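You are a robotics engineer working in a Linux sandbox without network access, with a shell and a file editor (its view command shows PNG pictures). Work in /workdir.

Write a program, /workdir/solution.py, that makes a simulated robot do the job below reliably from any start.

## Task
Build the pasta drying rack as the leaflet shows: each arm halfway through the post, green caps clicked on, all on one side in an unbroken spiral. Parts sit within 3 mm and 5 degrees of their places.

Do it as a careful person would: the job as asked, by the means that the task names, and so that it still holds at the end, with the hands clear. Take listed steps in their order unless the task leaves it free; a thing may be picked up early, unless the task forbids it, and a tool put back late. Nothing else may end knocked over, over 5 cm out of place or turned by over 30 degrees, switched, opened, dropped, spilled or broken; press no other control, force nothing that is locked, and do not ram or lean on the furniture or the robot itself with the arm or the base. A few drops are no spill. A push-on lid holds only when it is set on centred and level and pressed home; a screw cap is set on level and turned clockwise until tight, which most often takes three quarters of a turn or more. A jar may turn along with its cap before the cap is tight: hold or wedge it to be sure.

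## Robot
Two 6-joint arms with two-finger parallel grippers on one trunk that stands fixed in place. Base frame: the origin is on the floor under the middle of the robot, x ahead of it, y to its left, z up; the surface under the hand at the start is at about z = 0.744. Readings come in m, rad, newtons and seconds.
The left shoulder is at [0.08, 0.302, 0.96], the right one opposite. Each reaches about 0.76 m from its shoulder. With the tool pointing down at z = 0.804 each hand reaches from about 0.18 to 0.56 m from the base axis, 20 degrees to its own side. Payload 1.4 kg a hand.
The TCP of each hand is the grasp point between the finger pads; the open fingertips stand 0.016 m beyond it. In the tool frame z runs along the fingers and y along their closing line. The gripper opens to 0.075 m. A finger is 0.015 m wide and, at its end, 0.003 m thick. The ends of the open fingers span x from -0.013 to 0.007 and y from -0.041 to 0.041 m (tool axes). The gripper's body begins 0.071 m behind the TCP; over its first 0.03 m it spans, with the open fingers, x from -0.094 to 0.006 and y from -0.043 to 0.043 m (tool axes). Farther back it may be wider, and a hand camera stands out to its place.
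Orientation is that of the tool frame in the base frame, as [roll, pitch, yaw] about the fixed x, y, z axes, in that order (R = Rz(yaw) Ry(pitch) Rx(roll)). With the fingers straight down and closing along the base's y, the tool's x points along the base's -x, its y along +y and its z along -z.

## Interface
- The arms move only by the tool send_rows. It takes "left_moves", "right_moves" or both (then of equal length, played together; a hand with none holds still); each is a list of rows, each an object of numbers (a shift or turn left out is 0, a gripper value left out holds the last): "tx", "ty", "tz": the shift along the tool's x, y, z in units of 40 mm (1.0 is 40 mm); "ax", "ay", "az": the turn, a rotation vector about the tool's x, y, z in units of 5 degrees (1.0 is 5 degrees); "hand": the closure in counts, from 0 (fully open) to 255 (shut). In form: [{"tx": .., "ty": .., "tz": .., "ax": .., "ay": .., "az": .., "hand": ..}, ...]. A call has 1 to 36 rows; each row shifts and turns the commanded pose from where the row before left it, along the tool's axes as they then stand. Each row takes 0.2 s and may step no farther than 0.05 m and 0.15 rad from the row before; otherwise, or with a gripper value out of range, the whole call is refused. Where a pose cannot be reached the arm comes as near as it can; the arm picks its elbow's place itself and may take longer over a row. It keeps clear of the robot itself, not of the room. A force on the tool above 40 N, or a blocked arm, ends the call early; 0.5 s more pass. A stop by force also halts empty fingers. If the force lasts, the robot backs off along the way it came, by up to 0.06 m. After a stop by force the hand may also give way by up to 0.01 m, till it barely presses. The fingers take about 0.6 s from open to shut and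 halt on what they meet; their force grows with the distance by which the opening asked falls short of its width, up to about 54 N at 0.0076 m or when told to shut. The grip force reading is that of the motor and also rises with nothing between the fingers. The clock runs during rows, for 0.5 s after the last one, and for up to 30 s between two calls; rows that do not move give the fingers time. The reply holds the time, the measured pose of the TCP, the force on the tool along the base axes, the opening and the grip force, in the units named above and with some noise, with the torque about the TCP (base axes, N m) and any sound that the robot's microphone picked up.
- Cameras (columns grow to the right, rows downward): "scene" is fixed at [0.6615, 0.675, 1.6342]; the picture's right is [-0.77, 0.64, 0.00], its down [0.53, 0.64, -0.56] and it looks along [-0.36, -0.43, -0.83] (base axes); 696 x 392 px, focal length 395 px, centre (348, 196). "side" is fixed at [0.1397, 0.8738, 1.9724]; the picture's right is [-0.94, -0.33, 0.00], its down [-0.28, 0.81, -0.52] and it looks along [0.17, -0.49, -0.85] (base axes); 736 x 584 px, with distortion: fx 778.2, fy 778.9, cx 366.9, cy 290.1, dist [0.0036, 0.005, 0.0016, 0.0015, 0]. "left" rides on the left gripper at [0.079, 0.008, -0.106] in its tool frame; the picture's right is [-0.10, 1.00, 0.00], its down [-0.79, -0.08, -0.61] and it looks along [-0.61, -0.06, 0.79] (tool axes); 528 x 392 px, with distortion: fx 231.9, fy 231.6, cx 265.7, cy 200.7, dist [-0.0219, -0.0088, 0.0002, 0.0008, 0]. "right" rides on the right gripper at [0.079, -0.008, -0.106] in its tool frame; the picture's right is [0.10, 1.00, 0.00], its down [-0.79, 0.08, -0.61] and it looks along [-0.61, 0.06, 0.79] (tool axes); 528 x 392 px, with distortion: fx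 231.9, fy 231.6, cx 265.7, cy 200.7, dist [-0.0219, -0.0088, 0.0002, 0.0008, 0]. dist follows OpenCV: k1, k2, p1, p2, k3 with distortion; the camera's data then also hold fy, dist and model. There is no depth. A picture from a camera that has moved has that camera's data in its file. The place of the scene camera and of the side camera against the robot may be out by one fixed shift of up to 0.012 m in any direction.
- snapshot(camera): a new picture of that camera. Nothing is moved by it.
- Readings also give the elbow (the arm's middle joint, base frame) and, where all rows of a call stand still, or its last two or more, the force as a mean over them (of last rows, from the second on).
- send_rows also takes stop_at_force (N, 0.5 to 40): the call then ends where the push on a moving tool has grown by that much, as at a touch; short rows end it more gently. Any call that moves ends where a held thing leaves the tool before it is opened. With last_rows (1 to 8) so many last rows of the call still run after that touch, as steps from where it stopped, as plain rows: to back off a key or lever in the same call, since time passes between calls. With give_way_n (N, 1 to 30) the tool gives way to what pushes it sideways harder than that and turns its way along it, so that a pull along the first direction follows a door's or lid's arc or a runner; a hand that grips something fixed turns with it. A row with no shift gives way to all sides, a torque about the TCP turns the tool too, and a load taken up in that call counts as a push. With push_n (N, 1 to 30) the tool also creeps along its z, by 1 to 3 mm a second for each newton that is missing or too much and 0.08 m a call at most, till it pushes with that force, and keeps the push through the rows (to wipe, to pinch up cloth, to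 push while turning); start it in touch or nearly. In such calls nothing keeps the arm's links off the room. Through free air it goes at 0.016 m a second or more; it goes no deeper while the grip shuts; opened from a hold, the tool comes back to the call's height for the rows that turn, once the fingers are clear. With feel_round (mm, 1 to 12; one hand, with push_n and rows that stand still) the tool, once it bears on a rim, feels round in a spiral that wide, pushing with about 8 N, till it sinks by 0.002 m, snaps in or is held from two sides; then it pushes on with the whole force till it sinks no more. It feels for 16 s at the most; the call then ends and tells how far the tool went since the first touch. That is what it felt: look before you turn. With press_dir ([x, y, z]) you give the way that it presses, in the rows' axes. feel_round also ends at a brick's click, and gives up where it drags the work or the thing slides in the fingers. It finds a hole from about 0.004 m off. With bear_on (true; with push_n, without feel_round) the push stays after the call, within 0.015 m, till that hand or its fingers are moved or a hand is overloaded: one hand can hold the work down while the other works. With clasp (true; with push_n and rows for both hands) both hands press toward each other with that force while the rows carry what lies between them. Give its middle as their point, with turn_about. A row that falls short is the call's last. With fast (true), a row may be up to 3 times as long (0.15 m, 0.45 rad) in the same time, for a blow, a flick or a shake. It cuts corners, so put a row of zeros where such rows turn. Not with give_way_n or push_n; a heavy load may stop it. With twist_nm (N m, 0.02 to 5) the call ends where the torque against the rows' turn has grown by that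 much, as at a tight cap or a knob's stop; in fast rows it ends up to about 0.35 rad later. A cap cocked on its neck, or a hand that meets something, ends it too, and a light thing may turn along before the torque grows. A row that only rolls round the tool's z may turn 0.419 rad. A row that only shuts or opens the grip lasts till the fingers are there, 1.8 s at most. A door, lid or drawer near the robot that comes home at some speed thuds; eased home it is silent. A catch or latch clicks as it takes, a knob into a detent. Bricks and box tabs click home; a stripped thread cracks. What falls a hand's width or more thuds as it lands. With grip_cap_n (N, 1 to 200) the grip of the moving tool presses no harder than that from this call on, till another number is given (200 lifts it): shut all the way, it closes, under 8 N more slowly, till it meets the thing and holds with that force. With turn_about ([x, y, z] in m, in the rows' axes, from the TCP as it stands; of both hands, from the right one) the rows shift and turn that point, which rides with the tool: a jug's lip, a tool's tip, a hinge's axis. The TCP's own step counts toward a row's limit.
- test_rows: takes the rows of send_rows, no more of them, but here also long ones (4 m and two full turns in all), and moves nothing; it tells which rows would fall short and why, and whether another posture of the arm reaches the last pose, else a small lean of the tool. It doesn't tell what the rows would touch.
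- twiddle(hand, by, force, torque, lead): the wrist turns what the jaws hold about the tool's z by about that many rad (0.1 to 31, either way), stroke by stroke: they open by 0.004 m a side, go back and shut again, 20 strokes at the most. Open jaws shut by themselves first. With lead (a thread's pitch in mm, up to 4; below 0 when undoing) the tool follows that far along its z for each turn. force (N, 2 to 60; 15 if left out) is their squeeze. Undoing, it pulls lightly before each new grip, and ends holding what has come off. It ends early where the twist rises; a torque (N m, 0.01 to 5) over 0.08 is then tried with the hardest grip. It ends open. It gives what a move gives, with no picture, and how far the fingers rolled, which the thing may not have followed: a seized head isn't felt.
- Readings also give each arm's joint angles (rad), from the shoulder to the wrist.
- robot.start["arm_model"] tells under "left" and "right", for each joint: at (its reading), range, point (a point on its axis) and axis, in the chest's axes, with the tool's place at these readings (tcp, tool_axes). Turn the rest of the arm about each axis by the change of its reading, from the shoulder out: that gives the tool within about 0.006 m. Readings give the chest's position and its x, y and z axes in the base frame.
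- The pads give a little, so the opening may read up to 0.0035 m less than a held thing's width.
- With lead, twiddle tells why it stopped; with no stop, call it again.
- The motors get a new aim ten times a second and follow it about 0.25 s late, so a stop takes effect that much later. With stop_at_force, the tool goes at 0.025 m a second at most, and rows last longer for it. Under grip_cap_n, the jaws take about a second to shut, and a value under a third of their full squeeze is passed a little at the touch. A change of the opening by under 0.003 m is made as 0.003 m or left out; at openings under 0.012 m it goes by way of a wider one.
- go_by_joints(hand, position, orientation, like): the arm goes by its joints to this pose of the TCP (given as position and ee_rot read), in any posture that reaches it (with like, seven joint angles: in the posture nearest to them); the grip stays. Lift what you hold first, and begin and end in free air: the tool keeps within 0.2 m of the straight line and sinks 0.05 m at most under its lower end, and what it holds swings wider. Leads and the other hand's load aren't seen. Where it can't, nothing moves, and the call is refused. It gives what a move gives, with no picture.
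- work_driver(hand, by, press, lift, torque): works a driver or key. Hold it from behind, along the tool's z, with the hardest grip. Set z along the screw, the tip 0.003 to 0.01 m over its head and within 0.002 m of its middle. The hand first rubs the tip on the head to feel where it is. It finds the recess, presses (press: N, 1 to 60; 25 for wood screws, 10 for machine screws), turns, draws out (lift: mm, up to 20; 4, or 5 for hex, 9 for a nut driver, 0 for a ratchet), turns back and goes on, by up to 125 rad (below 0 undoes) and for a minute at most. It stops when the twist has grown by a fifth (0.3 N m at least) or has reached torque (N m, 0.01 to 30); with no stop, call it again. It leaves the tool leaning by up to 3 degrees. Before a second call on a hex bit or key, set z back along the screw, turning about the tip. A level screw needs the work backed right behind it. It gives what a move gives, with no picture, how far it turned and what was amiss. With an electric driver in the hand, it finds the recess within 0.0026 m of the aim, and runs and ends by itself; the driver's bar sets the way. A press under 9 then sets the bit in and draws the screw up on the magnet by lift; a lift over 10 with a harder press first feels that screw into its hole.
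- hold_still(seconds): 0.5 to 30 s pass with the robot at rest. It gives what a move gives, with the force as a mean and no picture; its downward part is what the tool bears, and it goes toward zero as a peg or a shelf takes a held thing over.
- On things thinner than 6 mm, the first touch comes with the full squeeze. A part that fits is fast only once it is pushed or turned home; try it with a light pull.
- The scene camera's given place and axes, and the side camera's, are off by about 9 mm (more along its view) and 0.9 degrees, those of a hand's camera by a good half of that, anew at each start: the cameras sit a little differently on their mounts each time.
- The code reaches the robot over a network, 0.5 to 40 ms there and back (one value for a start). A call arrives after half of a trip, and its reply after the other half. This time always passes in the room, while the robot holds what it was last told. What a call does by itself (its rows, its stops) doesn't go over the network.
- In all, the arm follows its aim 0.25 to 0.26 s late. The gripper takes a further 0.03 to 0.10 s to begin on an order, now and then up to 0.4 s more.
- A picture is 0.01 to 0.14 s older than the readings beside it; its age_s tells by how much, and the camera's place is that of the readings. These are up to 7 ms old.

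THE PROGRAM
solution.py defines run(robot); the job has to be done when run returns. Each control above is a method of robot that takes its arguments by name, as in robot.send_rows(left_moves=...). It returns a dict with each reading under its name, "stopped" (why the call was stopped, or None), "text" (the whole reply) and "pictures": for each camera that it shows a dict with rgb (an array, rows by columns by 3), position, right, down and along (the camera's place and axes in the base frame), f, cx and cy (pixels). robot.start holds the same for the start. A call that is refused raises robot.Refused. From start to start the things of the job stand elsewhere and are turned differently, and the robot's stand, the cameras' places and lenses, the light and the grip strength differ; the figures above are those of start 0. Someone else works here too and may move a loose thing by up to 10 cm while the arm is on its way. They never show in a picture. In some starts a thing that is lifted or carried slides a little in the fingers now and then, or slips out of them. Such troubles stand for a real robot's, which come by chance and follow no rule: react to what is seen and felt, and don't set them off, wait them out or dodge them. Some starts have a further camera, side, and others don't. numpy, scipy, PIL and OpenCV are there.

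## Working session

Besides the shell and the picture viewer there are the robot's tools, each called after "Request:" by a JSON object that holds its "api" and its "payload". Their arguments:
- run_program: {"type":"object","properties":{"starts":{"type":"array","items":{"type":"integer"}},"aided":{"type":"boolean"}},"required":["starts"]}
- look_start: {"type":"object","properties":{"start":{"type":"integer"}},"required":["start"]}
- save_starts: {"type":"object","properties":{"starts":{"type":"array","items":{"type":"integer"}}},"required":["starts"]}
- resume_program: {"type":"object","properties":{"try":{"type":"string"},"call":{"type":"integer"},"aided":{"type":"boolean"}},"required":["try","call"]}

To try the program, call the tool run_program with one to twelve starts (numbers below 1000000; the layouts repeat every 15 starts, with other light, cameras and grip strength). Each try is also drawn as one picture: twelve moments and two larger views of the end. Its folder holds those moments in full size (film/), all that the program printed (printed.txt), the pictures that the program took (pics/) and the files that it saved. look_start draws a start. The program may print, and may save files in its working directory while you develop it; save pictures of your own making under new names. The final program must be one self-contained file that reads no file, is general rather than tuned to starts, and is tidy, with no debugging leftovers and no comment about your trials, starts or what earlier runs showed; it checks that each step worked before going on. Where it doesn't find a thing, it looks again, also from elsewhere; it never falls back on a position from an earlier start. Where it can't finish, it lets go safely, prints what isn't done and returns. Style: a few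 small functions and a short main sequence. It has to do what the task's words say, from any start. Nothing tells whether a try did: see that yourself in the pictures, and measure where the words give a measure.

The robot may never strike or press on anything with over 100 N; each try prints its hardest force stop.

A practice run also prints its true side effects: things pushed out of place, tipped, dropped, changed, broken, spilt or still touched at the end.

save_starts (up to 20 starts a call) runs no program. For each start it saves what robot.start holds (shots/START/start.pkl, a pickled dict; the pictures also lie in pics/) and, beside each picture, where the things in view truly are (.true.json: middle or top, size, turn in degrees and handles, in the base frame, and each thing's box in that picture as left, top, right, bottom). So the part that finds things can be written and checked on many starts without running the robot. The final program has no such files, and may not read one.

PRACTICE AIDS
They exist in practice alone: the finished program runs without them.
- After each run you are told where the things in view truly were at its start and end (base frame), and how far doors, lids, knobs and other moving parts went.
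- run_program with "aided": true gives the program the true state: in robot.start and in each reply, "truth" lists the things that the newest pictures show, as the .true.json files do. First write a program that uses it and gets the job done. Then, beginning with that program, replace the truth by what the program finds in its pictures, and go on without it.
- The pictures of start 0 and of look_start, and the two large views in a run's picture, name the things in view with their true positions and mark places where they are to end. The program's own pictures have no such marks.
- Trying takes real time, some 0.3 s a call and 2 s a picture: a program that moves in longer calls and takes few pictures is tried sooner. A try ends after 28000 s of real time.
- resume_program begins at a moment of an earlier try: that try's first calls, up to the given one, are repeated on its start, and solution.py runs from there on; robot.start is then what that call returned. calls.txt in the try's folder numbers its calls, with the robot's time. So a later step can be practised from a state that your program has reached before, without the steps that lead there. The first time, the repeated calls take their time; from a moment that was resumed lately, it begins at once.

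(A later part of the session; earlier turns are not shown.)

```bash
cd /workdir && cp dev/cfg.py dev/cfg_drop.py && : > dev/cfg.py && cat src/a_geometry.py src/b_shapes.py src/c_vision.py
```

```text
"""Builds the pasta drying rack: post into the base, six arms through the post, a cap on each."""
import contextlib
import copy
import functools
import itertools

import cv2
import numpy as np
from scipy.optimize import least_squares
from scipy.spatial import ConvexHull
from scipy.spatial.transform import Rotation

LEFT, RIGHT = HANDS = ("left", "right")
X, Y, Z = np.eye(3)
DEG, MM = np.pi / 180, 0.001
inv, norm = np.linalg.inv, np.linalg.norm
LOG = CHECKPOINT = MOCK_RAKE = lambda *args: None  # DEV


class Setback(Exception):
    """A step did not work out."""


class NoWay(Setback):
    """As things stand, the hands cannot do a step."""


# ---------------------------------------------------------------- poses

def unit(v):
    return v / np.maximum(norm(v, axis=-1, keepdims=True), 1e-12)


def pose(at=(0, 0, 0), turn=(0, 0, 0)):
    """4 x 4 pose from a position and a rotation vector."""
    T = np.eye(4)
    T[:3, :3], T[:3, 3] = cv2.Rodrigues(np.asarray(turn, float))[0], at
    return T


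def apply(T, points):
    return np.asarray(points) @ T[:3, :3].T + T[:3, 3]


def offset(A, B):
    """Shift and rotation vector that lead from pose A to pose B, in A's axes."""
    M = inv(A) @ B
    return np.r_[M[:3, 3], Rotation.from_matrix(M[:3, :3]).as_rotvec()]


def between(A, B, share):
    return A @ pose(*(share * offset(A, B)).reshape(2, 3))


def heading(v):
    return np.arctan2(v[1], v[0])


def wrap(angle, period=2 * np.pi):
    return (angle + period / 2) % period - period / 2


def backed(T, distance=0.05):
    return T @ pose(-distance * Z)


def raised(T, height=0.05):
    return pose(height * Z) @ T


def tool_pose(at, yaw, pitch, roll=0.0):
    """Tool pose whose fingers point along the heading yaw, pitch below the horizontal."""
    return pose(at, yaw * Z) @ pose(turn=(pitch + np.pi / 2) * Y) @ pose(turn=roll * Z)


# ---------------------------------------------------------------- arm kinematics

FOOT = {LEFT: pose([0.06, 0.3, 0.96]), RIGHT: pose([0.06, -0.3, 0.96])}
JOINT_AT = np.array([[0, 0, 0], [20, 0, 0], [0, 0, 264], [245, 0, 60], [74, 0, 0], [0, 0, 0]]) * MM
JOINT_AXIS = np.array([Z, Y, Y, Y, Z, X])
JOINT_MIN = np.array([-2.58, -1.535, -1.15, -1.535, -1.535, -2.059])
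JOINT_MAX = np.array([2.58, 2.059, 1.483, 1.535, 1.535, 2.059])
TCP = pose([0.1663, 0, -0.044], np.pi / 2 * Y)


def link_poses(foot, q):
    """Poses of the six links and of the tool."""
    poses = [foot]
    for at, axis, angle in zip(JOINT_AT, JOINT_AXIS, q):
        poses.append(poses[-1] @ pose(at, axis * angle))
    return poses[1:] + [poses[-1] @ TCP]


def joints(foot, T):
    """Joint angles for a tool pose; beyond the arm's reach the elbow comes out straight."""
    wrist = inv(foot) @ T @ inv(TCP)
    at, along = wrist[:3, 3], wrist[:3, 0]
    yaw = heading(at)
    along = apply(pose(turn=-yaw * Z), along)
    pitch, side = np.arctan2(-along[2], along[0]), np.arcsin(np.clip(along[1], -1, 1))
    upper, fore, hinge = norm(JOINT_AT[2:5], axis=1)
    out = norm(at[:2]) - JOINT_AT[1, 0] - hinge * np.cos(pitch)
    up = at[2] + hinge * np.sin(pitch)
    bend = np.arccos(np.clip((out**2 + up**2 - upper**2 - fore**2) / (2 * upper * fore), -1, 1))
    shoulder = np.arctan2(out, up) - np.arctan2(fore * np.sin(bend), upper + fore * np.cos(bend))
    elbow = bend - np.arctan2(JOINT_AT[3, 0], JOINT_AT[3, 2])
    rest = inv(pose(turn=yaw * Z) @ pose(turn=pitch * Y) @ pose(turn=side * Z)) @ wrist
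    roll = np.arctan2(rest[2, 1], rest[1, 1])
    return np.array([yaw, shoulder, elbow, pitch - shoulder - elbow, side, roll])
# ---------------------------------------------------------------- shapes

class Solid:
    """A convex piece, given by its corners in mm: its planes, and points along its edges."""

    def __init__(self, corners, spacing=1.5):
        hull = ConvexHull(np.asarray(corners, float) * MM)
        self.corners = hull.points[hull.vertices]
        self.planes = np.unique(hull.equations.round(7), axis=0)
        self.middle, self.half = (self.corners.min(0) + self.corners.max(0)) / 2, np.ptp(self.corners, axis=0) / 2
        edges = []
        for face, corner in itertools.product(range(len(hull.simplices)), range(3)):
            other = hull.neighbors[face, corner]
            normals = hull.equations[[face, other], :3]
            if other > face and normals[0] @ normals[1] < 0.9999:
                a, b = hull.points[np.delete(hull.simplices[face], corner)]
                count = int(norm(b - a) / (spacing * MM)) + 1
                edges += [[a + (b - a) * (i + 0.5) / count, *normals] for i in range(count)]
        self.edges = np.array(edges)

    def outline(self, eye):
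        """The edge points (with the normals of their two faces) that bound the piece, seen from eye."""
        facing = np.einsum("ni,nki->nk", eye - self.edges[:, 0], self.edges[:, 1:]) > 0
        return self.edges[facing[:, 0] != facing[:, 1]]

    def hides(self, eye, points):
        """Whether the piece lies between the eye and each point."""
        height = self.planes[:, :3] @ eye + self.planes[:, 3]
        rate = (points - eye) @ self.planes[:, :3].T + 1e-12
        crossing = -height / rate
        enters = np.where(rate < 0, crossing, 0).max(1, initial=0)
        return enters < np.where(rate > 0, crossing, 1).min(1, initial=1)

    def distance(self, points, limit):
        """Distance of the nearest of the points, or limit if they are all farther off."""
        x, y, z = np.abs(points - self.middle).T < (self.half + max(limit, 0))[:, None]
        near = points[x & y & z]
        return (near @ self.planes[:, :3].T + self.planes[:, 3]).max(1).min(initial=limit)


def box(xs, ys, zs, spacing=1.5):
    return Solid(list(itertools.product(xs, ys, zs)), spacing)


def rod(radius, start, end, bevels=(0, 0), sides=36, spacing=1.5, axes=(X, Y, Z), centre=(0, 0, 0)):
    """A cylinder along the third of the axes, with bevelled ends."""
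    rings = {(radius - bevels[0], start), (radius, start + bevels[0]),
             (radius, end - bevels[1]), (radius - bevels[1], end)}
    corners = [[r * np.cos(a), r * np.sin(a), z]
               for r, z in rings for a in np.arange(sides) * 2 * np.pi / sides]
    return Solid(np.array(corners) @ np.array(axes) + centre, spacing)


# Sizes in mm. The base's frame lies on its top, the post's at its shoulder, an arm's in the middle
# of the finished arm (z toward the bare tip) and a cap's in its middle (z toward the closed end).
BASE_HALF, BASE_THICK, SOCKET_HALF = 100, 36, 12.5
POST_RADIUS, POST_TOP, TENON_HALF, TENON_LENGTH = 19, 269, 12, 26
HOLE_RADIUS, HOLE_HEIGHTS, HOLE_TURNS = 6.5, 122 + 24 * np.arange(6), np.arange(15, 180, 30) * DEG
ARM_RADIUS, ARM_TIP, ARM_END = 6, 132, 140
CAP_RADIUS, CAP_HALF = 10, 11


def socket_rim():
    return np.array([[(SOCKET_HALF * side + s * np.cross(Z, side)) * MM, Z, -side]
                     for side in (X, Y, -X, -Y) for s in np.linspace(-11, 11, 15)])


def hole_rims():
    rims = []
    for height, turn in zip(HOLE_HEIGHTS, HOLE_TURNS):
        for end, a in itertools.product((0, np.pi), np.arange(24) * np.pi / 12):
            y, z = HOLE_RADIUS * np.cos(a), HOLE_RADIUS * np.sin(a)
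            surface = np.array([np.sqrt(POST_RADIUS**2 - y**2), y, 0])
            rim = [(surface + (height + z) * Z) * MM, unit(surface), -unit(np.array([0, y, z]))]
            rims.append(apply(pose(turn=(turn + end) * Z), rim))
    return np.array(rims)


class Shape:
    """A thing's convex pieces, its material, the rims of its holes, its weight and its roughly known pieces."""

    def __init__(self, solids, material=None, rims=np.zeros((0, 3, 3)), weight=0.0, rough=()):
        self.exact, self.solids = solids, [*solids, *rough]
        self.material, self.rims, self.weight = material, rims, weight
        points = np.vstack([s.corners for s in self.solids] + [s.edges[:, 0] for s in self.solids])
        self.points = points[np.unique(np.round(points / (7 * MM)), axis=0, return_index=True)[1]]
        self.centre = (points.min(0) + points.max(0)) / 2
        self.radius = norm(points - self.centre, axis=1).max()

    def outline(self, eye):
        facing = np.sum(unit(eye - self.rims[:, 0]) * self.rims[:, 1], axis=1) > 0.4
        return np.vstack([s.outline(eye) for s in self.exact] + [self.rims[facing]])


def finger(side, sections):
    """A finger whose pad lies in the plane y = 0, from sections (z, x from, x to, thickness)."""
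    rings = [[[x, side * y, z] for x in (x0, x1) for y in (0, thick)] for z, x0, x1, thick in sections]
    pieces = [Solid(a + b, 2) for a, b in zip(rings, rings[1:])]
    return Shape(pieces[:-1], BLACK, rough=pieces[-1:])


WOOD, GREEN, BLACK, BLUE = range(4)
BASE = Shape([box((-BASE_HALF, BASE_HALF), (-BASE_HALF, BASE_HALF), (-BASE_THICK, 0))], WOOD, socket_rim())
POST = Shape([rod(POST_RADIUS, 0, POST_TOP, (0, 2)),
              box((-TENON_HALF, TENON_HALF), (-TENON_HALF, TENON_HALF), (-TENON_LENGTH, 1))],
             WOOD, hole_rims(), weight=1.8)
ARM = Shape([rod(ARM_RADIUS, -ARM_TIP, ARM_TIP, (0, 1)),
             rod(CAP_RADIUS, -ARM_END, 2 * CAP_HALF - ARM_END, (2, 1))], WOOD, weight=0.22)
CAP = Shape([rod(CAP_RADIUS, -CAP_HALF, CAP_HALF, (1, 2))], GREEN)
POST_REST = Shape([box((-90, 90), (-27, 27), (0, 3), 6)] + [box(ends, (-27, 27), (3, 33), 6) for ends in ((-90, -74), (74, 90))])
ARM_REST = Shape([box((-95, 95), (-126, 126), (0, 3), 6)] + [box(ends, (-126, 126), (3, 20), 6) for ends in ((-95, -79), (79, 95))])
TRUNK = Shape([box((-150, 160), (-430, 430), (700, 855), 20), box((-150, 115), (-380, 380), (855, 890), 20),
               rod(35, 890, 1600, sides=8, spacing=20)])
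FINGER_SECTIONS = (16, -6, 5, 2.9), (3, -18, 6, 4.4), (-12, -28, 6.5, 6.8), (-50, -52, 7, 22), (-71, -94, 7, 27)
FINGERS = {side: finger(side, FINGER_SECTIONS) for side in (-1, 1)}
PALM = Shape([box((-94, 6), (-45, 45), (-92, -71), 8), rod(31, -200, -85, sides=10, spacing=8, centre=(-44, 0, 0)),
              box((-100, -70), (-18, 18), (-125, -85), 8), box((-20, 66), (-12, 12), (-124, -110), 8),
              box((-20, 6), (-45, 45), (-71, -54), 8)])
PINCH = np.array([-0.002, 0, 0.007])
CAMERA = Shape([box((-12, 12), (-12, 12), (-24, -2), 6)])
LINKS = [Shape([box((-45, 55), (-50, 50), (-70, 35), 12)]),
         Shape([box((-32, 32), (-45, 45), (-30, 294), 12)]),
         Shape([box((-30, 70), (-35, 35), (-30, 85), 12), box((60, 275), (-35, 35), (30, 90), 12)]),
         Shape([box((-30, 40), (-35, 35), (-30, 50), 12), box((30, 105), (-32, 32), (25, 95), 12)]), None, None]
# ---------------------------------------------------------------- pictures

GAMMA = 1.5
OPPONENT = np.array([[0.3, 0.6, 0.1], [0.7, 0, -0.7], [-0.7, 1.4, -0.7]]).T
DIRECTIONS = 12


def sample(image, pixels):
    return cv2.remap(image, pixels.astype(np.float32), None, cv2.INTER_LINEAR, borderMode=cv2.BORDER_REPLICATE)


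def hues(rgb):
    """Brightness, red against blue, and green against both."""
    r, g, b = np.moveaxis(rgb, 2, 0)
    level = (r + g + b) / 3 + 10
    return level, (r - b) / level, (g - (r + b) / 2) / level


def colour_cast(data):
    """How much too warm a camera's colours are, going by the blue of the table."""
    warmth = hues(cv2.blur(np.asarray(data["rgb"], np.float32), (7, 7)))[1]
    return float(np.clip(np.percentile(warmth, 3) + 0.31, -0.15, 0.1))


class Picture:
    """One camera picture, with its lens and the colour maps that the search for edges uses."""

    def __init__(self, camera, data, cast=0.0):
        self.camera = camera + " camera"
        axes = Rotation.from_matrix(np.array([data["right"], data["down"], data["along"]]).T)
        self.given_pose = pose(data["position"], axes.as_rotvec())
        self.focal = np.array([data["f"], data.get("fy", data["f"])])
        self.centre = np.array([data["cx"], data["cy"]]) - 0.5
        self.distortion = data.get("dist", np.zeros(5))
        self.rgb = np.asarray(data["rgb"], np.float32)
        self.size = np.array(self.rgb.shape[1::-1])
        self.light = cv2.GaussianBlur((self.rgb / 255) ** GAMMA, (0, 0), 0.7)
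        level, warmth, green = hues(cv2.GaussianBlur(self.rgb, (0, 0), 0.8))
        self.material = np.dstack([(warmth - cast - 0.06) / 0.18, (green - 0.045) / 0.1, (140 - level) / 50,
                                   np.minimum(cast - warmth - 0.09, 0.16 - green) / 0.1]).clip(0, 1)

    def project(self, points):
        """Pixels of points given in the camera's axes; those outside its cone land far away."""
        k1, k2, p1, p2, k3 = self.distortion
        x, y = points[:, :2].T / np.maximum(points[:, 2], 1e-4)
        r2 = x * x + y * y
        gain = 1 + r2 * (k1 + r2 * (k2 + r2 * k3))
        lens = np.c_[x * gain + 2 * p1 * x * y + p2 * (r2 + 2 * x * x),
                     y * gain + p1 * (r2 + 2 * y * y) + 2 * p2 * x * y]
        return np.where((r2 < 2.9)[:, None], lens * self.focal + self.centre, -1e3)

    def holds(self, pixels, border=4):
        return ((pixels > border) & (pixels < self.size - 1 - border)).all(1)

    def edge_distance(self):
        """Quarter pixels to the nearest edge, and to the nearest change of material, by material and direction."""
        colours = cv2.GaussianBlur(self.rgb, (0, 0), 0.9) @ OPPONENT
        dx, dy = (cv2.Sobel(colours, -1, i, 1 - i).astype(np.int16) for i in (1, 0))
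        rows, columns = np.nonzero(cv2.Canny(dx, dy, 20, 36, L2gradient=True)[3:-3, 3:-3]) + np.array(3)
        slopes = np.dstack([dx[rows, columns], dy[rows, columns]]).astype(float)
        normals = unit(slopes[np.arange(len(rows)), norm(slopes, axis=2).argmax(1)])
        normals, rows, columns = np.vstack([normals, -normals]), np.tile(rows, 2), np.tile(columns, 2)
        right, down = np.rint(2.2 * normals.T).astype(int)
        inner, outer = self.material[rows - down, columns - right], self.material[rows + down, columns + right]
        maps = np.ones((2, BLUE, DIRECTIONS, *self.size[::-1]), np.uint8)
        for direction in range(DIRECTIONS):
            facing = np.abs(wrap(heading(normals.T) - direction * 2 * np.pi / DIRECTIONS)) < 27 * DEG
            for change, material in np.ndindex(2, BLUE):
                chosen = facing & (inner[:, material] - change * outer[:, material] > 0.4)
                plane = maps[change, material, direction]
                plane[rows[chosen], columns[chosen]] = 0
                plane[:] = np.minimum(cv2.distanceTransform(plane, cv2.DIST_L2, 3), 63) * 4
        return maps

    def edge_profiles(self, outline, steps):
        """The picture's slope at these steps across each outline point, and how like the thing's border it is."""
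        along = outline.normals[:, None, ::-1] * [1.2, -1.2]

        def across(image, shift):
            at = outline.pixels[:, None] + outline.normals[:, None] * (steps + shift)[:, None]
            return sum(sample(image, at + side * along) for side in (-1, 0, 1)) / 3

        outer, inner = across(self.light, 0.75), across(self.light, -0.75)
        slope = norm((outer - inner) @ OPPONENT, axis=2)
< truncated lines 319-366 >
...ance, self.known = other.frames, other.covariance, {}

    def put(self, name, parent, local, doubt=np.zeros(6), shape=None):
        """Creates a frame, or places it anew and forgets what was known of it."""
        frame = self.frames.setdefault(name, Frame(len(self.frames)))
        frame.parent, frame.local, frame.shape, frame.seat = parent, local, shape or frame.shape, None
        self.covariance[frame.slot] = self.covariance[:, frame.slot] = 0
        self.loosen(name, doubt)

    def relabel(self, name, change):
        """Moves a frame by a change in its own axes, keeping what is known of its errors."""
        frame, carry = self.frames[name], twists(inv(change))
        self.covariance[frame.slot] = carry @ self.covariance[frame.slot]
        self.covariance[:, frame.slot] = self.covariance[:, frame.slot] @ carry.T
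        frame.local, self.known = frame.local @ change, {}

    def loosen(self, name, doubt, about=None):
        """Allows for an unknown motion of a frame, along and round the axes of the pose about."""
        slot = self.frames[name].slot
        motion = np.diag(doubt) if about is None else twists(inv(self[name]) @ about) * doubt
        self.covariance[slot, slot] += motion @ motion.T
        self.known = {}

    def attach(self, name, parent):
        """Lets a frame ride on another parent from now on, keeping what is known of its pose."""
        frame, (T, moves), (carrier, carrier_moves) = self.frames[name], self.locate(name), self.locate(parent)
        change = np.eye(self.SIZE)
        change[frame.slot] = twists(inv(T)) @ (moves - carrier_moves)
        self.covariance = change @ self.covariance @ change.T
        frame.parent, frame.local, self.known = parent, inv(carrier) @ T, {}

    def seat(self, name, parent, local, play):
        """Takes in that a part has come to rest on another, within some play of this pose."""
        self.attach(name, parent)
        self.frames[name].seat = parent, local, play
        self.constrain(name, parent, self[parent] @ local, 1.5 * play, self[parent] @ local)

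    def unsettle(self, names, amount):
        """Allows for these things having moved by about so many mm, along with all that they jostle."""
        shaken = {carrier for name in names for carrier in self.carriers(name)}
        for name in sorted(shaken.union(self.on("post") if "post" in shaken else [])):
            parent, seat = self.frames[name].parent, self.frames[name].seat
            if parent in HANDS:
                slid = min(amount, self.frames[name].shape.radius / 4 / MM)
                doubt = slid * spread((1, 0.1, 1), 0.1) + amount * spread(0, 0.7 * Y)
                self.loosen(name, doubt, about=self[parent] @ pose(PINCH))
            elif seat:
                self.loosen(name, np.minimum(amount * spread(1, 0.4), seat[2]))
                self.seat(name, *seat)
            else:
                self.loosen(name, amount * spread((1, 1, 0), 0.4 * Z), about=pose(self[name][:3, 3]))

    def carriers(self, name):
        """A thing and those that it rests on, down to the table or a hand."""
        return [] if name in (*HANDS, "table") else [name] + self.carriers(self.frames[name].parent)

    def on(self, parent):
        return [name for name in self.parts() if self.frames[name].parent == parent]

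    def read(self, name, reading):
        self.frames[name].reading, self.known = reading, {}

    def locate(self, name):
        """A frame's pose, and its twist for a change of each number of the state."""
        if name is None:
            return np.eye(4), np.zeros((6, self.SIZE))
        if name not in self.known:
            frame = self.frames[name]
            T, moves = self.locate(frame.parent)
            T, moves = T @ frame.reading @ frame.local @ pose(*self.error[frame.slot].reshape(2, 3)), moves.copy()
            moves[:, frame.slot] = twists(T)
            self.known[name] = T, moves
        return self.known[name]

    def __getitem__(self, name):
        return self.locate(name)[0]

    def doubt(self, name):
        return np.sqrt(self.covariance.diagonal()[self.frames[name].slot].clip(0))

    def rides_on(self, name, carrier):
        return name == carrier or name is not None and self.rides_on(self.frames[name].parent, carrier)

    def bodies(self, carrier=None):
        return {name: (frame.shape, self[name]) for name, frame in self.frames.items()
                if frame.shape and self.rides_on(name, carrier)}

    def parts(self, carrier=None):
        return [name for name, (shape, _) in self.bodies(carrier).items() if shape.material in (WOOD, GREEN)]

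    def assume(self, error):
        self.error, self.known = error, {}

    def solve(self, jacobian, misfit):
        """State error and covariance after measurements that are scaled to unit noise."""
        used = np.flatnonzero(np.abs(jacobian).sum(0) * self.covariance.diagonal() > 0)
        J, P = jacobian[:, used], self.covariance[:, used]
        gain = P @ inv(np.eye(len(used)) + J.T @ J @ P[used])
        return gain @ (J.T @ misfit), self.covariance - gain @ (J.T @ J) @ P.T

    def commit(self, error, covariance):
        for frame in self.frames.values():
            frame.local = frame.local @ pose(*error[frame.slot].reshape(2, 3))
        self.covariance = (covariance + covariance.T) / 2
        self.assume(np.zeros(self.SIZE))

    def constrain(self, name, other, wanted, doubt, about):
        """Takes in that a frame has the wanted pose against another, within doubt along the axes of about."""
        (T, moves), other_moves = self.locate(name), self.locate(other)[1]
        jacobian = twists(inv(about)) @ (moves - other_moves)
        self.commit(*self.solve(jacobian / doubt[:, None], offset(about, wanted @ inv(T) @ about) / doubt))

    def hidden(self, eye, points, shapes=None):
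        """Which of the points something (of one of these shapes) covers, seen from eye."""
        covered, rays = np.zeros(len(points), bool), unit(points - eye)
        for shape, T in self.bodies().values():
            if shapes and shape not in shapes:
                continue
            towards = apply(T, shape.centre) - eye
            near = ~covered & (towards @ towards - np.maximum(rays @ towards, 0) ** 2 < shape.radius**2)
            if near.any():
                local = apply(inv(T), np.vstack([eye, points[near]]))
                covered[near] = np.any([s.hides(local[0], local[1:]) for s in shape.solids], axis=0)
        return covered


# ---------------------------------------------------------------- fitting outlines to pictures

class Outline:
    """The visible outline of some things in a picture, and how it moves with the world's state."""

    def __init__(self, world, picture, names):
        camera, camera_moves = world.locate(picture.camera)
        eye, to_camera = camera[:3, 3], inv(camera)
        edges = [self.edges_in_view(world.frames[name].shape, world[name], picture, camera) for name in names]
        owners = np.repeat(np.arange(len(names)), [len(e) for e in edges])
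        points, first, second = np.vstack(edges).transpose(1, 0, 2)
        facing = np.sum(first * (eye - points), axis=1, keepdims=True) > 0
        front, back = np.where(facing, first, second), np.where(facing, second, first)
        along = np.cross(front, back)
        out = unit(np.cross(along, points - eye))
        out *= np.sign(np.sum(out * np.cross(along, front), axis=1, keepdims=True))
        pixels = picture.project(apply(to_camera, points))
        slope = np.stack([picture.project(apply(to_camera, points + 1e-5 * axis)) - pixels
                          for axis in (X, Y, Z)], axis=2) / 1e-5
        normals = unit(np.einsum("nij,nj->ni", slope, along)[:, ::-1] * [1, -1])
        scale = np.einsum("ni,nij,nj->n", normals, slope, out)[:, None]
        lifted = points + (unit(eye - points) + front) * 0.0003
        beside = 2 * out / np.maximum(np.abs(scale), 1)
        beside += front * np.maximum(-np.sum(beside * front, axis=1, keepdims=True), 0)
        materials = np.array([world.frames[name].shape.material for name in names])[owners]
        beyond = eye + 2 * unit(lifted + beside - eye)
        seen = ~world.hidden(eye, np.vstack([lifted, lifted + beside])).reshape(2, -1).any(0)
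        seen[materials == BLACK] &= ~world.hidden(eye, beyond[materials == BLACK], FINGERS.values())
        self.owners, self.pixels, self.normals = owners[seen], pixels[seen], (normals * np.sign(scale))[seen]
        self.materials = materials[seen]
        glossy_end = np.sum(front * np.array([world[name][:3, 2] for name in names])[owners], axis=1)[seen] > 0.5
        wood_behind = world.hidden(eye, beyond[seen], (POST, ARM))
        self.faint = (self.materials == WOOD) & wood_behind | (self.materials == GREEN) & glossy_end
        slope = np.dstack([slope, np.cross(points[:, None], slope)])[seen]
        self.motion = np.vstack([slope[self.owners == i] @ (world.locate(name)[1] - camera_moves)
                                 for i, name in enumerate(names)])
        self.points, self.out, self.scale = points[seen], out[seen], np.abs(scale[seen, 0])  # DEV

    @staticmethod
    def edges_in_view(shape, T, picture, camera):
        edges = shape.outline(apply(inv(T), camera[:3, 3])) @ T[:3, :3].T
        edges[:, 0] += T[:3, 3]
        pixels = picture.project(apply(inv(camera), edges[:, 0]))
        keep = np.unique(np.round(pixels / 4) @ [1, 1000], return_index=True)[1]
        return edges[keep[picture.holds(pixels[keep])]]


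def search(world, picture, outline, breadth):
    """Moves the estimate to where the outline lies best on edges, by narrowing random trials."""
    random, weights = np.random.default_rng(0), np.bincount(outline.owners)[outline.owners] ** -0.5
    rows = random.choice(len(weights), min(len(weights), 250), replace=False, p=weights / weights.sum())
    motion = outline.motion[rows].reshape(-1, world.SIZE)
    used = np.flatnonzero(np.abs(motion).sum(0) * world.covariance.diagonal() > 0)
    values, vectors = np.linalg.eigh(world.covariance[np.ix_(used, used)])
    root = world.covariance[:, used] @ vectors[:, values > 1e-12] / np.sqrt(values[values > 1e-12])
    values, modes = np.linalg.eigh((motion @ root).T @ (motion @ root) / len(rows))
    reach = np.percentile(norm(motion @ root, axis=1), 90) * breadth
    if reach < 0.7 or values.max() <= 0.04:
        return
    basis, sizes = root @ modes[:, values > 0.04], np.sqrt(values[values > 0.04])
    effect = (motion @ basis).T
    here = np.linalg.lstsq(effect.T, motion @ world.error, rcond=None)[0]
    directions = np.rint(heading(outline.normals[rows].T) * DIRECTIONS / 2 / np.pi).astype(int) % DIRECTIONS
    trials = random.normal(size=(2000, len(sizes))) * breadth
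    for blur in np.geomspace(max(reach / 2.5, 1.6), 1.1, 8):
        pixels = outline.pixels[rows] + (trials @ effect).reshape(len(trials), -1, 2)
        x, y = np.clip(np.rint(pixels), 0, picture.size - 1).astype(int).transpose(2, 0, 1)
        nearness = np.exp(-0.5 * (np.arange(256) / 4 / blur) ** 2)
        edge, border = nearness[picture.edge_distance[:, outline.materials[rows], directions, y, x]].mean(2)
        best = trials[np.argsort(0.002 * np.sum((trials + here) ** 2, axis=1) - 0.6 * edge - 0.4 * border)[:25]]
        step = np.minimum(1.2 * blur / sizes / np.sqrt(len(sizes)), 0.6)
        trials = np.vstack([best, np.repeat(best, 16, axis=0) + random.normal(size=(400, len(sizes))) * step])
    world.assume(world.error + basis @ best[0])


def refine(world, picture, outline):
    """One Gauss-Newton step toward the nearest edges; gives the covariance and each point's miss."""
    steps = np.arange(-4, 4.1, 0.5)
    slope, strength = picture.edge_profiles(outline, steps)
    rows, best = np.arange(len(strength)), np.argmax(strength * np.exp(-steps**2 / 12), axis=1)
    before, at, after = (slope[rows, np.clip(best + i, 0, len(steps) - 1)] for i in (-1, 0, 1))
    miss = steps[best] + 0.25 * (after - before) / np.maximum(2 * at - before - after, 1e-4)
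    miss = np.where(strength[rows, best] > 0.06, miss, 9)
    jacobian = np.einsum("ni,nij->nj", outline.normals, outline.motion)
    misfit = miss + jacobian @ world.error
    shared_bias = np.c_[0.3 * (outline.owners[:, None] == np.unique(outline.owners)), 0.15 * outline.normals]
    for tolerance in (4.0, 2.5, 1.8):
        weight = np.clip(1 - (miss / tolerance) ** 2, 0, 1) * strength[rows, best] / 0.7
        ways, sizes, _ = np.linalg.svd(shared_bias * weight[:, None], full_matrices=False)
        system = np.c_[jacobian, misfit] * weight[:, None]
        system -= ways * (1 - 1 / np.hypot(1, sizes)) @ (ways.T @ system)
        error, covariance = world.solve(system[:, :-1], system[:, -1])
        miss = misfit - jacobian @ error
    world.assume(error)
    return covariance, miss


def fit(world, picture, names, needed=0.5, breadths=(1.2, 0.25)):
    """Fits things to a picture. Gives, for those in view, the share of the outline that lies on edges.

    Only things that reach the needed share change the estimate."""
    trial = world.copy()
    for breadth in (*breadths, None, None):
        outline = Outline(trial, picture, names)
        if len(outline.pixels) < 6:
            return {}
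        if breadth:
            search(trial, picture, outline, breadth)
        else:
            covariance, miss = refine(trial, picture, outline)
    hits = np.abs(miss) < 1.2
    weights, points = np.where(outline.faint & ~hits, 0.25, 1), {name: outline.owners == i for i, name in enumerate(names)}
    shares = {name: np.average(hits[own], weights=weights[own]) for name, own in points.items() if own.sum() >= 6}
    good = [name for name in shares if shares[name] >= needed]
    TRACE(trial, picture, names, outline, miss, shares)  # DEV
    if len(good) == len(shares) > 0:
        world.commit(trial.error, covariance)
    elif sum(points[name].sum() for name in good) > 0.35 * len(miss):
        shares.update(fit(world, picture, good, needed, breadths))
    else:
        shares = {name: min(share, 0.9 * needed) for name, share in shares.items()}
    return shares


def fit_nearby(world, picture, name):
    """Seeks a thing near its expected place: alone, and together with all that it is joined to."""
    for amount, sought in itertools.product((3, 9), (world.parts(world.carriers(name)[-1]), [name])):
        trial = world.copy()
        trial.unsettle([name], amount)
        if fit(trial, picture, sought, needed=0.6).get(name, 0) >= 0.6:
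            world.become(trial)
            return True
    return False


def slid_to_fit(world, picture, name, amount):
    """How well a rod fits a picture when it may slide lengthwise by about so many mm, and the world in which it does."""
    trial = world.copy()
    trial.loosen(name, spread(amount * Z, 0))
    return min(fit(trial, picture, trial.parts(name)).values(), default=0), trial
def TRACE(*args): pass  # DEV
```

```bash
cd /workdir && sed -n 84,136p src/c_vision.py; cat src/d_armmodel.py src/f_plan.py src/g_rig.py
```

```text
        outer, inner = across(self.light, 0.75), across(self.light, -0.75)
        slope = norm((outer - inner) @ OPPONENT, axis=2)
        contrast = 255 * norm((outer ** (1 / GAMMA) - inner ** (1 / GAMMA)) @ OPPONENT, axis=2)
        peak = slope >= cv2.dilate(slope, np.ones((1, 5)))
        peak[:, [0, -1]] = False
        inside, outside = (across(self.material, shift)[np.arange(len(slope)), :, outline.materials]
                           for shift in (-2, 2))
        return slope, peak * inside * (1 - 0.3 * outside) * np.clip((contrast - 3.5) / (contrast + 6), 0, 1)


# ---------------------------------------------------------------- where everything is

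def spread(shift, turn):
    """Six standard deviations from a shift in mm and a turn in degrees (one or three of each)."""
    return np.r_[np.ones(3) * shift * MM, np.ones(3) * turn * DEG]


def twists(T):
    """The 6 x 6 matrix that carries (shift, turn) from the axes of T to those of its parent."""
    R, M = T[:3, :3], np.zeros((6, 6))
    x, y, z = T[:3, 3]
    M[:3, :3] = M[3:, 3:] = R
    M[:3, 3:] = np.array([[0, -z, y], [z, 0, -x], [-y, x, 0]]) @ R
    return M


class Frame:
    def __init__(self, index):
        self.slot = slice(6 * index, 6 * index + 6)
        self.parent = self.shape = self.seat = None
        self.reading = self.local = np.eye(4)


class World:
    """A tree of frames (joints, cameras, parts) whose errors one Kalman filter estimates together."""

    SIZE = 6 * 46

    def __init__(self):
        self.frames, self.known = {}, {}
        self.error, self.covariance = np.zeros(self.SIZE), np.zeros((self.SIZE, self.SIZE))

    def copy(self):
        other = World()
        other.frames = {name: copy.copy(frame) for name, frame in self.frames.items()}
        other.covariance = self.covariance.copy()
        return other

    def become(self, other):
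        self.frames, self.covariance, self.known = other.frames, other.covariance, {}

    def put(self, name, parent, local, doubt=np.zeros(6), shape=None):
        """Creates a frame, or places it anew and forgets what was known of it."""
# ---------------------------------------------------------------- the robot's true shape

JOINT_DOUBT = np.array([0.3, 0.8, 0.3, 2.2, 2.2, 2.2])
SAG = np.array([0, 0.9, 0.55, 3.0, 6.7, 0]) * DEG
STICTION = np.array([0.12, 0.3, 0.28, 0.2, 0.2, 0.18]) * DEG
STIFFNESS = np.array([80, 80, 80, 10, 10, 10])
BACKLASH = 0.12 * DEG
TOUCHING = np.zeros(3), np.zeros(3)


def tool_reading(reply, hand):
    return pose(reply[hand + "_position"], Rotation.from_euler("xyz", reply[hand + "_ee_rot"]).as_rotvec())


def torques(poses, point, force):
    """The joint torques from a force (base axes) at a point (tool axes), given the poses of links and tool."""
    links = np.array(poses[:6])
    moments = np.cross(apply(poses[6], point) - links[:, :3, 3], force)
    return np.einsum("ni,nij,nj->n", moments, links[:, :3, :3], JOINT_AXIS)


def sag(q):
    """How far each joint bends under the hand's weight."""
    return SAG * torques(link_poses(pose(), q), [-0.044, 0, -0.09], -Z)


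class Limb:
    """One robot arm in the world: its motors' angles, bent by sag, backlash and the estimated errors."""

    def __init__(self, world, hand, reading, camera_pose):
        self.world, self.hand, self.aim, self.aim_known = world, hand, reading, False
        self.q, self.slack, self.width = joints(FOOT[hand], reading), 0.0, 0.075
        self.wanted, self.lead, self.trim = self.q, np.zeros(6), np.zeros(6)
        self.push, self.refuge, self.shut, self.sighted = TOUCHING, None, False, False
        self.mount = inv(reading) @ camera_pose
        self.links = [f"{hand} link {i}" for i in range(6)]
        world.put(hand + " foot", None, FOOT[hand], spread((8, 8, 5), (0.4, 1.4, 0.3)))
        for i, parent in enumerate([hand + " foot"] + self.links[:-1]):
            world.put(self.links[i], parent, pose(), spread(0, JOINT_AXIS[i] * JOINT_DOUBT[i]), LINKS[i])
        world.put(hand, self.links[-1], TCP, shape=PALM)
        world.put(hand + " camera", hand, self.mount, spread((4, 4, 8), 0.4), CAMERA)
        for side, shape in FINGERS.items():
            world.put(f"{hand} finger {side}", hand, pose(), shape=shape)
        self.follow(reading)
        world.constrain(hand, None, reading, spread(6, 5), reading)

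    def follow(self, reading):
        """Takes in a new reading of the tool's pose; the farther the arm went, the less its fine error holds."""
        q = joints(FOOT[self.hand], reading)
        self.slack = np.clip(self.slack - 0.5 * (q[0] - self.q[0]), -BACKLASH, BACKLASH)
        for name, at, axis, angle in zip(self.links, JOINT_AT, JOINT_AXIS, q + sag(q) + self.slack * np.eye(6)[0]):
            self.world.read(name, pose(at, axis * angle))
        open_fingers(self.world, self.hand, self.width)
        moved = min(np.abs(q - self.q).max() / (8 * DEG), 1)
        if moved == 1:
            self.world.put(self.hand, self.links[-1], TCP)
        self.world.loosen(self.hand, spread(0.3, 0.08) * np.sqrt(moved))
        self.world.loosen(self.hand, spread(0, 0.06 * Z) * moved**0.25, about=FOOT[self.hand])
        self.q = q

    def sight(self, picture):
        """Takes in the pose that comes with a picture; the first good view of the fingers places the camera."""
        self.follow(picture.given_pose @ inv(self.mount))
        if not self.sighted and self.width > 0.07:
            shares = fit(self.world, picture, [f"{self.hand} finger {side}" for side in FINGERS], needed=0.75)
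            self.sighted = min(shares.values(), default=0) >= 0.75

    def offsets(self):
        return np.array([cv2.Rodrigues(self.world.frames[name].local[:3, :3])[0][:, 0] @ axis
                         for name, axis in zip(self.links, JOINT_AXIS)])

    def angles(self, T):
        """The motors' angles that truly bring the tool to this pose."""
        q = joints(self.world[self.hand + " foot"], T @ inv(self.world.frames[self.hand].local) @ TCP)
        return q - self.offsets() - sag(q)

    def poses(self, q):
        """The true poses of links and tool at these angles of the motors."""
        return link_poses(self.world[self.hand + " foot"], q + self.offsets() + sag(q))

    def nearest(self, T):
        """Angles within the joints' range that bring the tool to a pose, or nearly."""
        q = self.angles(T)
        if leeway(q) > 0:
            return q
        best = least_squares(lambda q: offset(T, self.poses(q)[-1]) / spread(12, 6),
                             np.clip(q, JOINT_MIN + 0.01, JOINT_MAX - 0.01), bounds=(JOINT_MIN, JOINT_MAX), max_nfev=30)
        if norm(best.fun) > 1:
            raise Setback(f"the {self.hand} arm cannot reach that far")
        return best.x

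    def strain(self, q, point, force):
        """How far the soft joints must aim beyond q to bear the load and exert a force at a point (tool axes)."""
        poses, to_tool = self.poses(q), inv(self.world[self.hand])
        loads = [(apply(to_tool @ T, shape.centre), shape.weight * Z)
                 for shape, T in self.world.bodies(self.hand).values() if shape.weight]
        return sum(torques(poses, *load) for load in [*loads, (point, poses[-1][:3, :3] @ force)]) / STIFFNESS

    def aims(self, path, push=None):
        """Where the motors must aim to pass these angles in spite of friction, load and drift.

        A push is a point and a force, which then ride with the tool."""
        to_tool, aims = inv(self.world[self.hand]), []
        point, force = push or TOUCHING
        point, force = apply(to_tool, point) if force.any() else self.push[0], to_tool[:3, :3] @ force
        ramp = int(norm(force - self.push[1]) / 3) + 1
        for i in range(max(len(path), ramp)):
            before, self.wanted = self.wanted if i else self.q, path[min(i, len(path) - 1)]
            self.lead = np.clip(self.lead + self.wanted - before, -STICTION, STICTION)
            pushed = force + (self.push[1] - force) * max(0, 1 - (i + 1) / ramp)
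            aims.append(self.wanted + self.lead + self.trim + self.strain(self.wanted, point, pushed))
        self.push = point, force
        return np.clip(aims, JOINT_MIN - 0.02, JOINT_MAX + 0.02)

    def line(self, poses):
        """Joint angles along straight lines from where the tool is through these poses."""
        poses = [self.world[self.hand], *poses]
        path = np.array([self.nearest(between(A, B, share))
                         for A, B in zip(poses, poses[1:]) for share in np.linspace(0, 1, 12)])
        return path + self.q - path[0]

    def learn_drift(self):
        self.trim = np.clip(self.trim + 0.5 * np.clip(self.wanted - self.q, -0.6 * DEG, 0.6 * DEG), -DEG, DEG)


def open_fingers(world, hand, width):
    for side in FINGERS:
        world.read(f"{hand} finger {side}", pose(side * width / 2 * Y))
# ---------------------------------------------------------------- keeping clear

LEVERS = np.array([0.55, 0.55, 0.45, 0.3, 0.25, 0.2])
ROOMY = 0.04


def leeway(q):
    """The angle that the tightest joint has left; it counts for less where it hardly moves the tool."""
    left = np.minimum(q - JOINT_MIN, JOINT_MAX - q)
    left[2] *= min(1, 0.25 + 0.6 * abs(q[2] - JOINT_MIN[2]))
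    left[[3, 5]] *= min(1, 2.5 * np.cos(q[4]) ** 2 + 0.3)
    return left.min()


def span(a, b):
    """Roughly how far hand and load travel between two sets of joint angles."""
    return norm((a - b) * LEVERS, axis=-1)


class Group:
    """Bodies that are tested for their distance from others together."""

    def __init__(self, bodies):
        self.bodies = [(shape, inv(T), apply(T, shape.centre)) for shape, T in bodies]
        self.points = [apply(T, shape.points) for shape, T in bodies]
        self.centres = np.array([centre for _, _, centre in self.bodies]).reshape(-1, 3)
        self.radii = np.array([shape.radius for shape, _ in bodies])

    def gap(self, other, limit):
        near = norm(self.centres[:, None] - other.centres, axis=2) < self.radii[:, None] + other.radii + limit
        for first, second, pairs in ((self, other, near), (other, self, near.T)):
            for i in np.flatnonzero(pairs.any(1)):
                shape, to_body, _ = first.bodies[i]
                points = apply(to_body, np.vstack(list(itertools.compress(second.points, pairs[i]))))
                limit = min(solid.distance(points, limit) for solid in shape.solids)
        return limit


class Space:
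    """The room that one arm has, with what it holds, among everything else."""

    def __init__(self, limb, terrain, width=None, without=(), world=None, reserved=()):
        world = (world or limb.world).copy()
        open_fingers(world, limb.hand, limb.width if width is None else width)
        bodies = {name: body for name, body in world.bodies().items() if name not in without}
        riders = [name for name in bodies if world.rides_on(name, limb.hand)]
        own, scene = world.bodies(limb.hand + " foot"), list(world.bodies("table")) + world.parts()
        self.limb, self.ground = limb, terrain.height + world["table"][2, 3]
        self.riders = [(bodies[name][0], inv(world[limb.hand]) @ bodies[name][1]) for name in riders]
        self.things = Group([body for name, body in bodies.items() if name in scene and name not in own])
        self.robot = Group([body for name, body in bodies.items() if name not in scene and name not in own] + list(reserved))

    def swept(self, *poses):
        """The bodies of hand and forearm at these tool poses."""
        chains = [self.limb.poses(self.limb.angles(T)) for T in poses]
        return [body for *links, tool in chains
                for body in [(shape, tool @ T) for shape, T in self.riders] + list(zip(LINKS, links))[2:4]]

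    def above_ground(self, points):
        return (points[:, 2] - self.ground[cells(points)]).min(initial=ROOMY)

    def clearance(self, q):
        """The least distance between the arm at these joint angles and anything else."""
        if leeway(q) < 0:
            return leeway(q) - ROOMY
        *links, tool = self.limb.poses(q)
        hand, links = [(shape, tool @ T) for shape, T in self.riders], list(zip(LINKS, links))
        arm = Group(hand + links[2:4])
        gap = arm.gap(self.things, self.above_ground(np.vstack(arm.points)))
        gap = arm.gap(self.robot, gap + 0.015) - 0.015
        return Group(hand).gap(Group(links[:2]), gap + 0.015) - 0.015

    def merit(self, *poses):
        """How well the arm can take these tool poses; above 0 if it can without touching anything."""
        angles = [self.limb.angles(T) for T in poses]
        slack = 0.15 * min(map(leeway, angles))
        return slack - ROOMY if slack < 0 else min(slack, *map(self.clearance, angles))

    def route(self, goal):
        """Joint angles to pass on a clear way to the goal, found by growing trees from both ends."""
        ends = np.array([self.limb.q, goal])
        least = np.array([self.clearance(q) for q in ends]) - 0.002
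        if least[1] < -0.002:
            raise NoWay(f"the {self.limb.hand} arm has no room where it is to go")

        def reach(a, b):
            share, last = 0.0, a
            while True:
                q = a + (b - a) * share
                gap = self.clearance(q)
                if gap < min(0.02, *(least + 0.06 * span(q, ends))):
                    return last
                if share == 1:
                    return b
                share, last = min(1, share + max(0.8 * gap, 0.006) / max(span(a, b), 1e-6)), q

        trees, random = [[[ends[0]]], [[ends[1]]]], np.random.default_rng(0)
        for tree, end in zip(trees, ends):
            T = self.limb.poses(end)[-1]
            tree += [[end, reach(end, self.limb.angles(out))] for out in (backed(T), raised(T), raised(backed(T)))]
        for turn in range(600):
            target = ends[1] if turn == 0 else np.clip(random.normal(ends[turn % 2], 0.5), JOINT_MIN, JOINT_MAX)
            for tree in trees[::-1 if turn % 2 else 1]:
                branch = min(tree, key=lambda path: span(path[-1], target))
                target = reach(branch[-1], target)
                tree.append(branch + [target])
            if trees[0][-1][-1] is trees[1][-1][-1]:
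                return shortened(trees[0][-1] + trees[1][-1][::-1], reach)
        raise Setback(f"the {self.limb.hand} arm finds no clear way")


def shortened(path, reach):
    """Cuts the corners of a path wherever the way is clear."""
    for _ in range(2):
        rest = [a + (b - a) * share for a, b in zip(path, path[1:]) for share in (0.33, 0.67, 1) if span(a, b) > 0]
        path = path[:1]
        while rest:
            far = next(i for i in reversed(range(len(rest))) if i == 0 or reach(path[-1], rest[i]) is rest[i])
            path, rest = path + [rest[far]], rest[far + 1:]
        path.reverse()
    return path
# ---------------------------------------------------------------- moving and looking

ARMS, CAPS = [f"arm {k}" for k in range(6)], [f"cap {k}" for k in range(6)]
LYING = pose(turn=np.pi / 2 * Y)
PLAY_ON_REST = spread((0.3, 0.5, 2.5), (0.3, 0.1, 0.1))
EMPTY = 0.006


def rows_between(A, B):
    """The fewest rows that lead from one tool pose to another."""
    count = int((norm(offset(A, B).reshape(2, 3), axis=1) / [0.049, 0.148]).max()) + 1
    stations = [between(A, B, share) for share in np.linspace(0, 1, count + 1)]
    steps = [offset(A, B) / np.repeat([0.04, 5 * DEG], 3) for A, B in zip(stations, stations[1:])]
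    return [dict(zip(("tx", "ty", "tz", "ax", "ay", "az"), step.tolist())) for step in steps]


def paced(hand, path, speed):
    """Joint angles, one set for each row, along a finely divided path; it starts and ends gently."""
    tools = [link_poses(FOOT[hand], q)[-1] for q in path]
    steps = np.array([norm(offset(A, B).reshape(2, 3), axis=1) for A, B in zip(tools, tools[1:])])
    done = np.r_[0, np.cumsum((steps / [0.2 * speed, 0.62 * speed]).max(1) + 1e-6)]
    index = np.arange(1, int(done[-1] + min(done[-1], 2)) + 2)
    share = np.cumsum(np.minimum(np.minimum(index, index[::-1]), 3))
    return np.array([np.interp(done[-1] * share / share[-1], done, angles) for angles in np.transpose(path)]).T


class Rig:
    """The robot, together with what it knows of itself and of the things on the table."""

    def __init__(self, robot):
        self.robot, self.reply, self.world, self.terrain = robot, robot.start, World(), Terrain()
        self.casts, self.limbs, self.threaded, self.taken_from = {}, {}, {}, {}
        self.spot, self.clicked = None, False
        for camera, data in robot.start["pictures"].items():
            self.casts[camera], given = colour_cast(data), Picture(camera, data).given_pose
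            if camera in HANDS:
                self.limbs[camera] = Limb(self.world, camera, tool_reading(robot.start, camera), given)
            else:
                self.world.put(camera + " camera", None, given, spread(10, 0.7))
        self.world.put("trunk", None, pose(), shape=TRUNK)
        self.world.put("table", None, pose(0.742 * Z), spread(8 * Z, 0))
        for name, shape in {"base": BASE, "post": POST, "post rest": POST_REST, "arm rest": ARM_REST,
                            **dict.fromkeys(CAPS, CAP)}.items():
            self.world.put(name, "table", NOWHERE, shape=shape)
        for i, name in enumerate(ARMS):
            place = pose(np.array([0, 45 * (2.5 - i), 20]) * MM) @ LYING
            self.world.put(name, "arm rest", place, PLAY_ON_REST, ARM)
            self.world.seat(name, "arm rest", place, PLAY_ON_REST)

    def held(self, hand):
        return next(iter(self.world.on(hand)), None)

    def take_in(self, reply):
        self.reply = reply
        self.clicked |= "snap" in reply["text"] or "click" in reply["text"]
        for hand, limb in self.limbs.items():
            limb.width = reply[hand + "_grip_width"]
            limb.follow(tool_reading(reply, hand))

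    def reset_aim(self, hand):
        """Rows count from the motors' last aim; where that is in doubt, it is set to where the arm is."""
        limb = self.limbs[hand]
        limb.aim, limb.aim_known, limb.push = tool_reading(self.reply, hand), True, TOUCHING
        with contextlib.suppress(self.robot.Refused):
            self.take_in(self.robot.go_by_joints(hand=hand, position=list(self.reply[hand + "_position"]),
                                                 orientation=list(self.reply[hand + "_ee_rot"])))

    def send(self, rows):
        """Plays the rows of one hand or both."""
        try:
            self.take_in(self.robot.send_rows(**{hand + "_moves": rows[hand] for hand in rows}))
        except self.robot.Refused as refusal:
            for hand in rows:
                self.limbs[hand].aim_known = False
            raise Setback(refusal) from refusal
        for hand in rows:
            self.limbs[hand].aim_known &= not self.reply["stopped"] and "out of reach" not in self.reply["text"]
        for hand, limb in self.limbs.items():
            if (name := self.held(hand)) and limb.width < EMPTY:
                self.release(name)
                if not self.world.frames[name].seat:
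                    self.world.put(name, "table", NOWHERE)
                raise Setback(f"{name} slipped out of the {hand} hand")
        if self.reply["stopped"]:
            raise Setback("an arm was stopped on its way")

    def release(self, name):
        """Takes in that a thing is left to its seat or to the table."""
        seat = self.world.frames[name].seat
        self.world.attach(name, seat[0] if seat else "table")
        self.world.unsettle([name], 1.5)

    def drive(self, aims):
        """Sends the motors of one arm or both through these sets of angles."""
        rows = {}
        for hand, angles in aims.items():
            tools = [self.limbs[hand].aim] + [link_poses(FOOT[hand], q)[-1] for q in angles]
            rows[hand], self.limbs[hand].aim = sum(map(rows_between, tools, tools[1:]), []), tools[-1]
        count = max(map(len, rows.values()))
        for first in range(0, count, 36):
            self.send({hand: (rows[hand] + [{}] * count)[first:min(first + 36, count)] for hand in rows})

    def follow(self, paths, pushes):
        """Drives along paths of joint angles; a hand with a push bears on something."""
        for hand in paths:
            if not self.limbs[hand].aim_known:
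                self.reset_aim(hand)
        self.drive({hand: self.limbs[hand].aims(path, pushes.get(hand)) for hand, path in paths.items()})
        for hand in paths:
            limb = self.limbs[hand]
            if span(limb.q, limb.wanted) > (0.07 if pushes.get(hand) else 0.025):
                limb.aim_known = False
                raise Setback(f"the {hand} arm did not get where it was sent")
            if not pushes.get(hand):
                limb.learn_drift()

    def space(self, hand, **options):
        return Space(self.limbs[hand], self.terrain, **options)

    def travel(self, hand, T):
        """Brings the tool to a pose by a way that keeps clear of everything."""
        limb = self.limbs[hand]
        route, limb.refuge = self.space(hand).route(limb.angles(T)), None
        limb.aim_known &= span(limb.q, limb.wanted) < 0.01
        if span(route[0], route[-1]) > 0.008:
            rows = [paced(hand, np.linspace(a, b, 20), 0.21) for a, b in zip(route, route[1:])]
            self.follow({hand: np.vstack(rows)}, {})
        limb.refuge = T

    def glide(self, hand, *poses, speed=0.08, push=None):
        """Moves the tool through these poses on straight lines."""
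        self.follow({hand: paced(hand, self.limbs[hand].line(poses), speed)}, {hand: push})

    def settle(self, hand, T, place, tolerance):
        """Nudges the tool toward T until it is off, at the given place and along its axes, by less than tolerance."""
        for attempt in range(10):
            miss = offset(place, self.world[hand] @ inv(T) @ place)[:3] / MM
            LOG('   settle', hand, miss)  # DEV
            if norm(miss / tolerance) < 1 + attempt / 8:
                break
            self.glide(hand, T)

    def grip(self, hand, width):
        """Opens or shuts the fingers; gives the opening that they come to."""
        closure = {"hand": float(np.clip(255 * (1 - width / 0.075), 0, 255))}
        self.limbs[hand].shut = width == 0
        self.send({hand: [closure, closure]})
        return self.limbs[hand].width

    def picture(self, camera):
        picture = Picture(camera, self.robot.snapshot(camera=camera)["pictures"][camera], self.casts[camera])
        if camera in HANDS:
            self.limbs[camera].sight(picture)
        return picture

    def check(self, camera, names, moved=1.0, if_in_view=False):
        """Fits all parts to a new picture. The named ones, which may have moved by so many mm, must show."""
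        world, picture = self.world, self.picture(camera)
        if if_in_view:
            names = [name for name in names if len(Outline(world, picture, [name]).pixels) >= 10]
        world.unsettle(names, moved)
        shares = fit(world, picture, world.parts())
        for name in names:
            if shares.get(name, 0) < 0.5 and not fit_nearby(world, picture, name):
                raise Setback(name + " did not show where expected")
        return picture

    def look_from(self, hand, name, points, distances=(0.18, 0.23, 0.3), pitches=(0, 20, 40, 58, 74), earlier=(), reserved=()):
        """Takes a hand's camera where it sees these points of a rod, across the rod and the earlier views."""
        points, axis = apply(self.world[name], points), self.world[name][:3, 2]
        limb, space, target = self.limbs[hand], self.space(hand, reserved=reserved), points.mean(0)
        others = self.world.copy()
        others.put(hand + " foot", None, NOWHERE)
        for part in others.parts(name):
            others.frames[part].shape = None
        views = []
        for distance, yaw, pitch, aside in itertools.product(distances, range(-140, 141, 20), pitches, (-25, 0, 25)):
            gaze = tool_pose(target, yaw * DEG, pitch * DEG) @ pose(-distance * Z)
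            T = gaze @ pose(turn=aside * DEG * X) @ pose(turn=16 * DEG * Y) @ pose(-limb.mount[:3, 3])
            q = limb.angles(T)
            if leeway(q) > 0.08:
                rays = np.array([gaze[:3, 3], *earlier]) - target
                knowledge = sum((np.eye(3) - np.outer(unit(ray), unit(ray))) / (ray @ ray) for ray in rays)
                doubt = np.sqrt(np.trace(inv(knowledge + 1e3 * np.outer(axis, axis) + 8 * np.eye(3))))
                views.append((doubt + 0.05 * span(q, limb.q) + 0.0004 * abs(aside) + 0.05 * (gaze[:3, 2] @ axis) ** 2, T))
        for _, T in sorted(views, key=lambda view: view[0]):
            others.put(hand, None, T)
            camera = others[hand + " camera"]
            x, y, z = apply(inv(camera), points).T
            framed = (np.abs(x) < 0.95 * z) & (np.abs(y) < 0.72 * z)
            if framed.all() and not others.hidden(camera[:3, 3], points).any() and space.merit(T) > 0.012:
                self.travel(hand, T)
                return self.world[hand + " camera"][:3, 3]
        raise NoWay(f"the {hand} hand gets no view of {name}")
```

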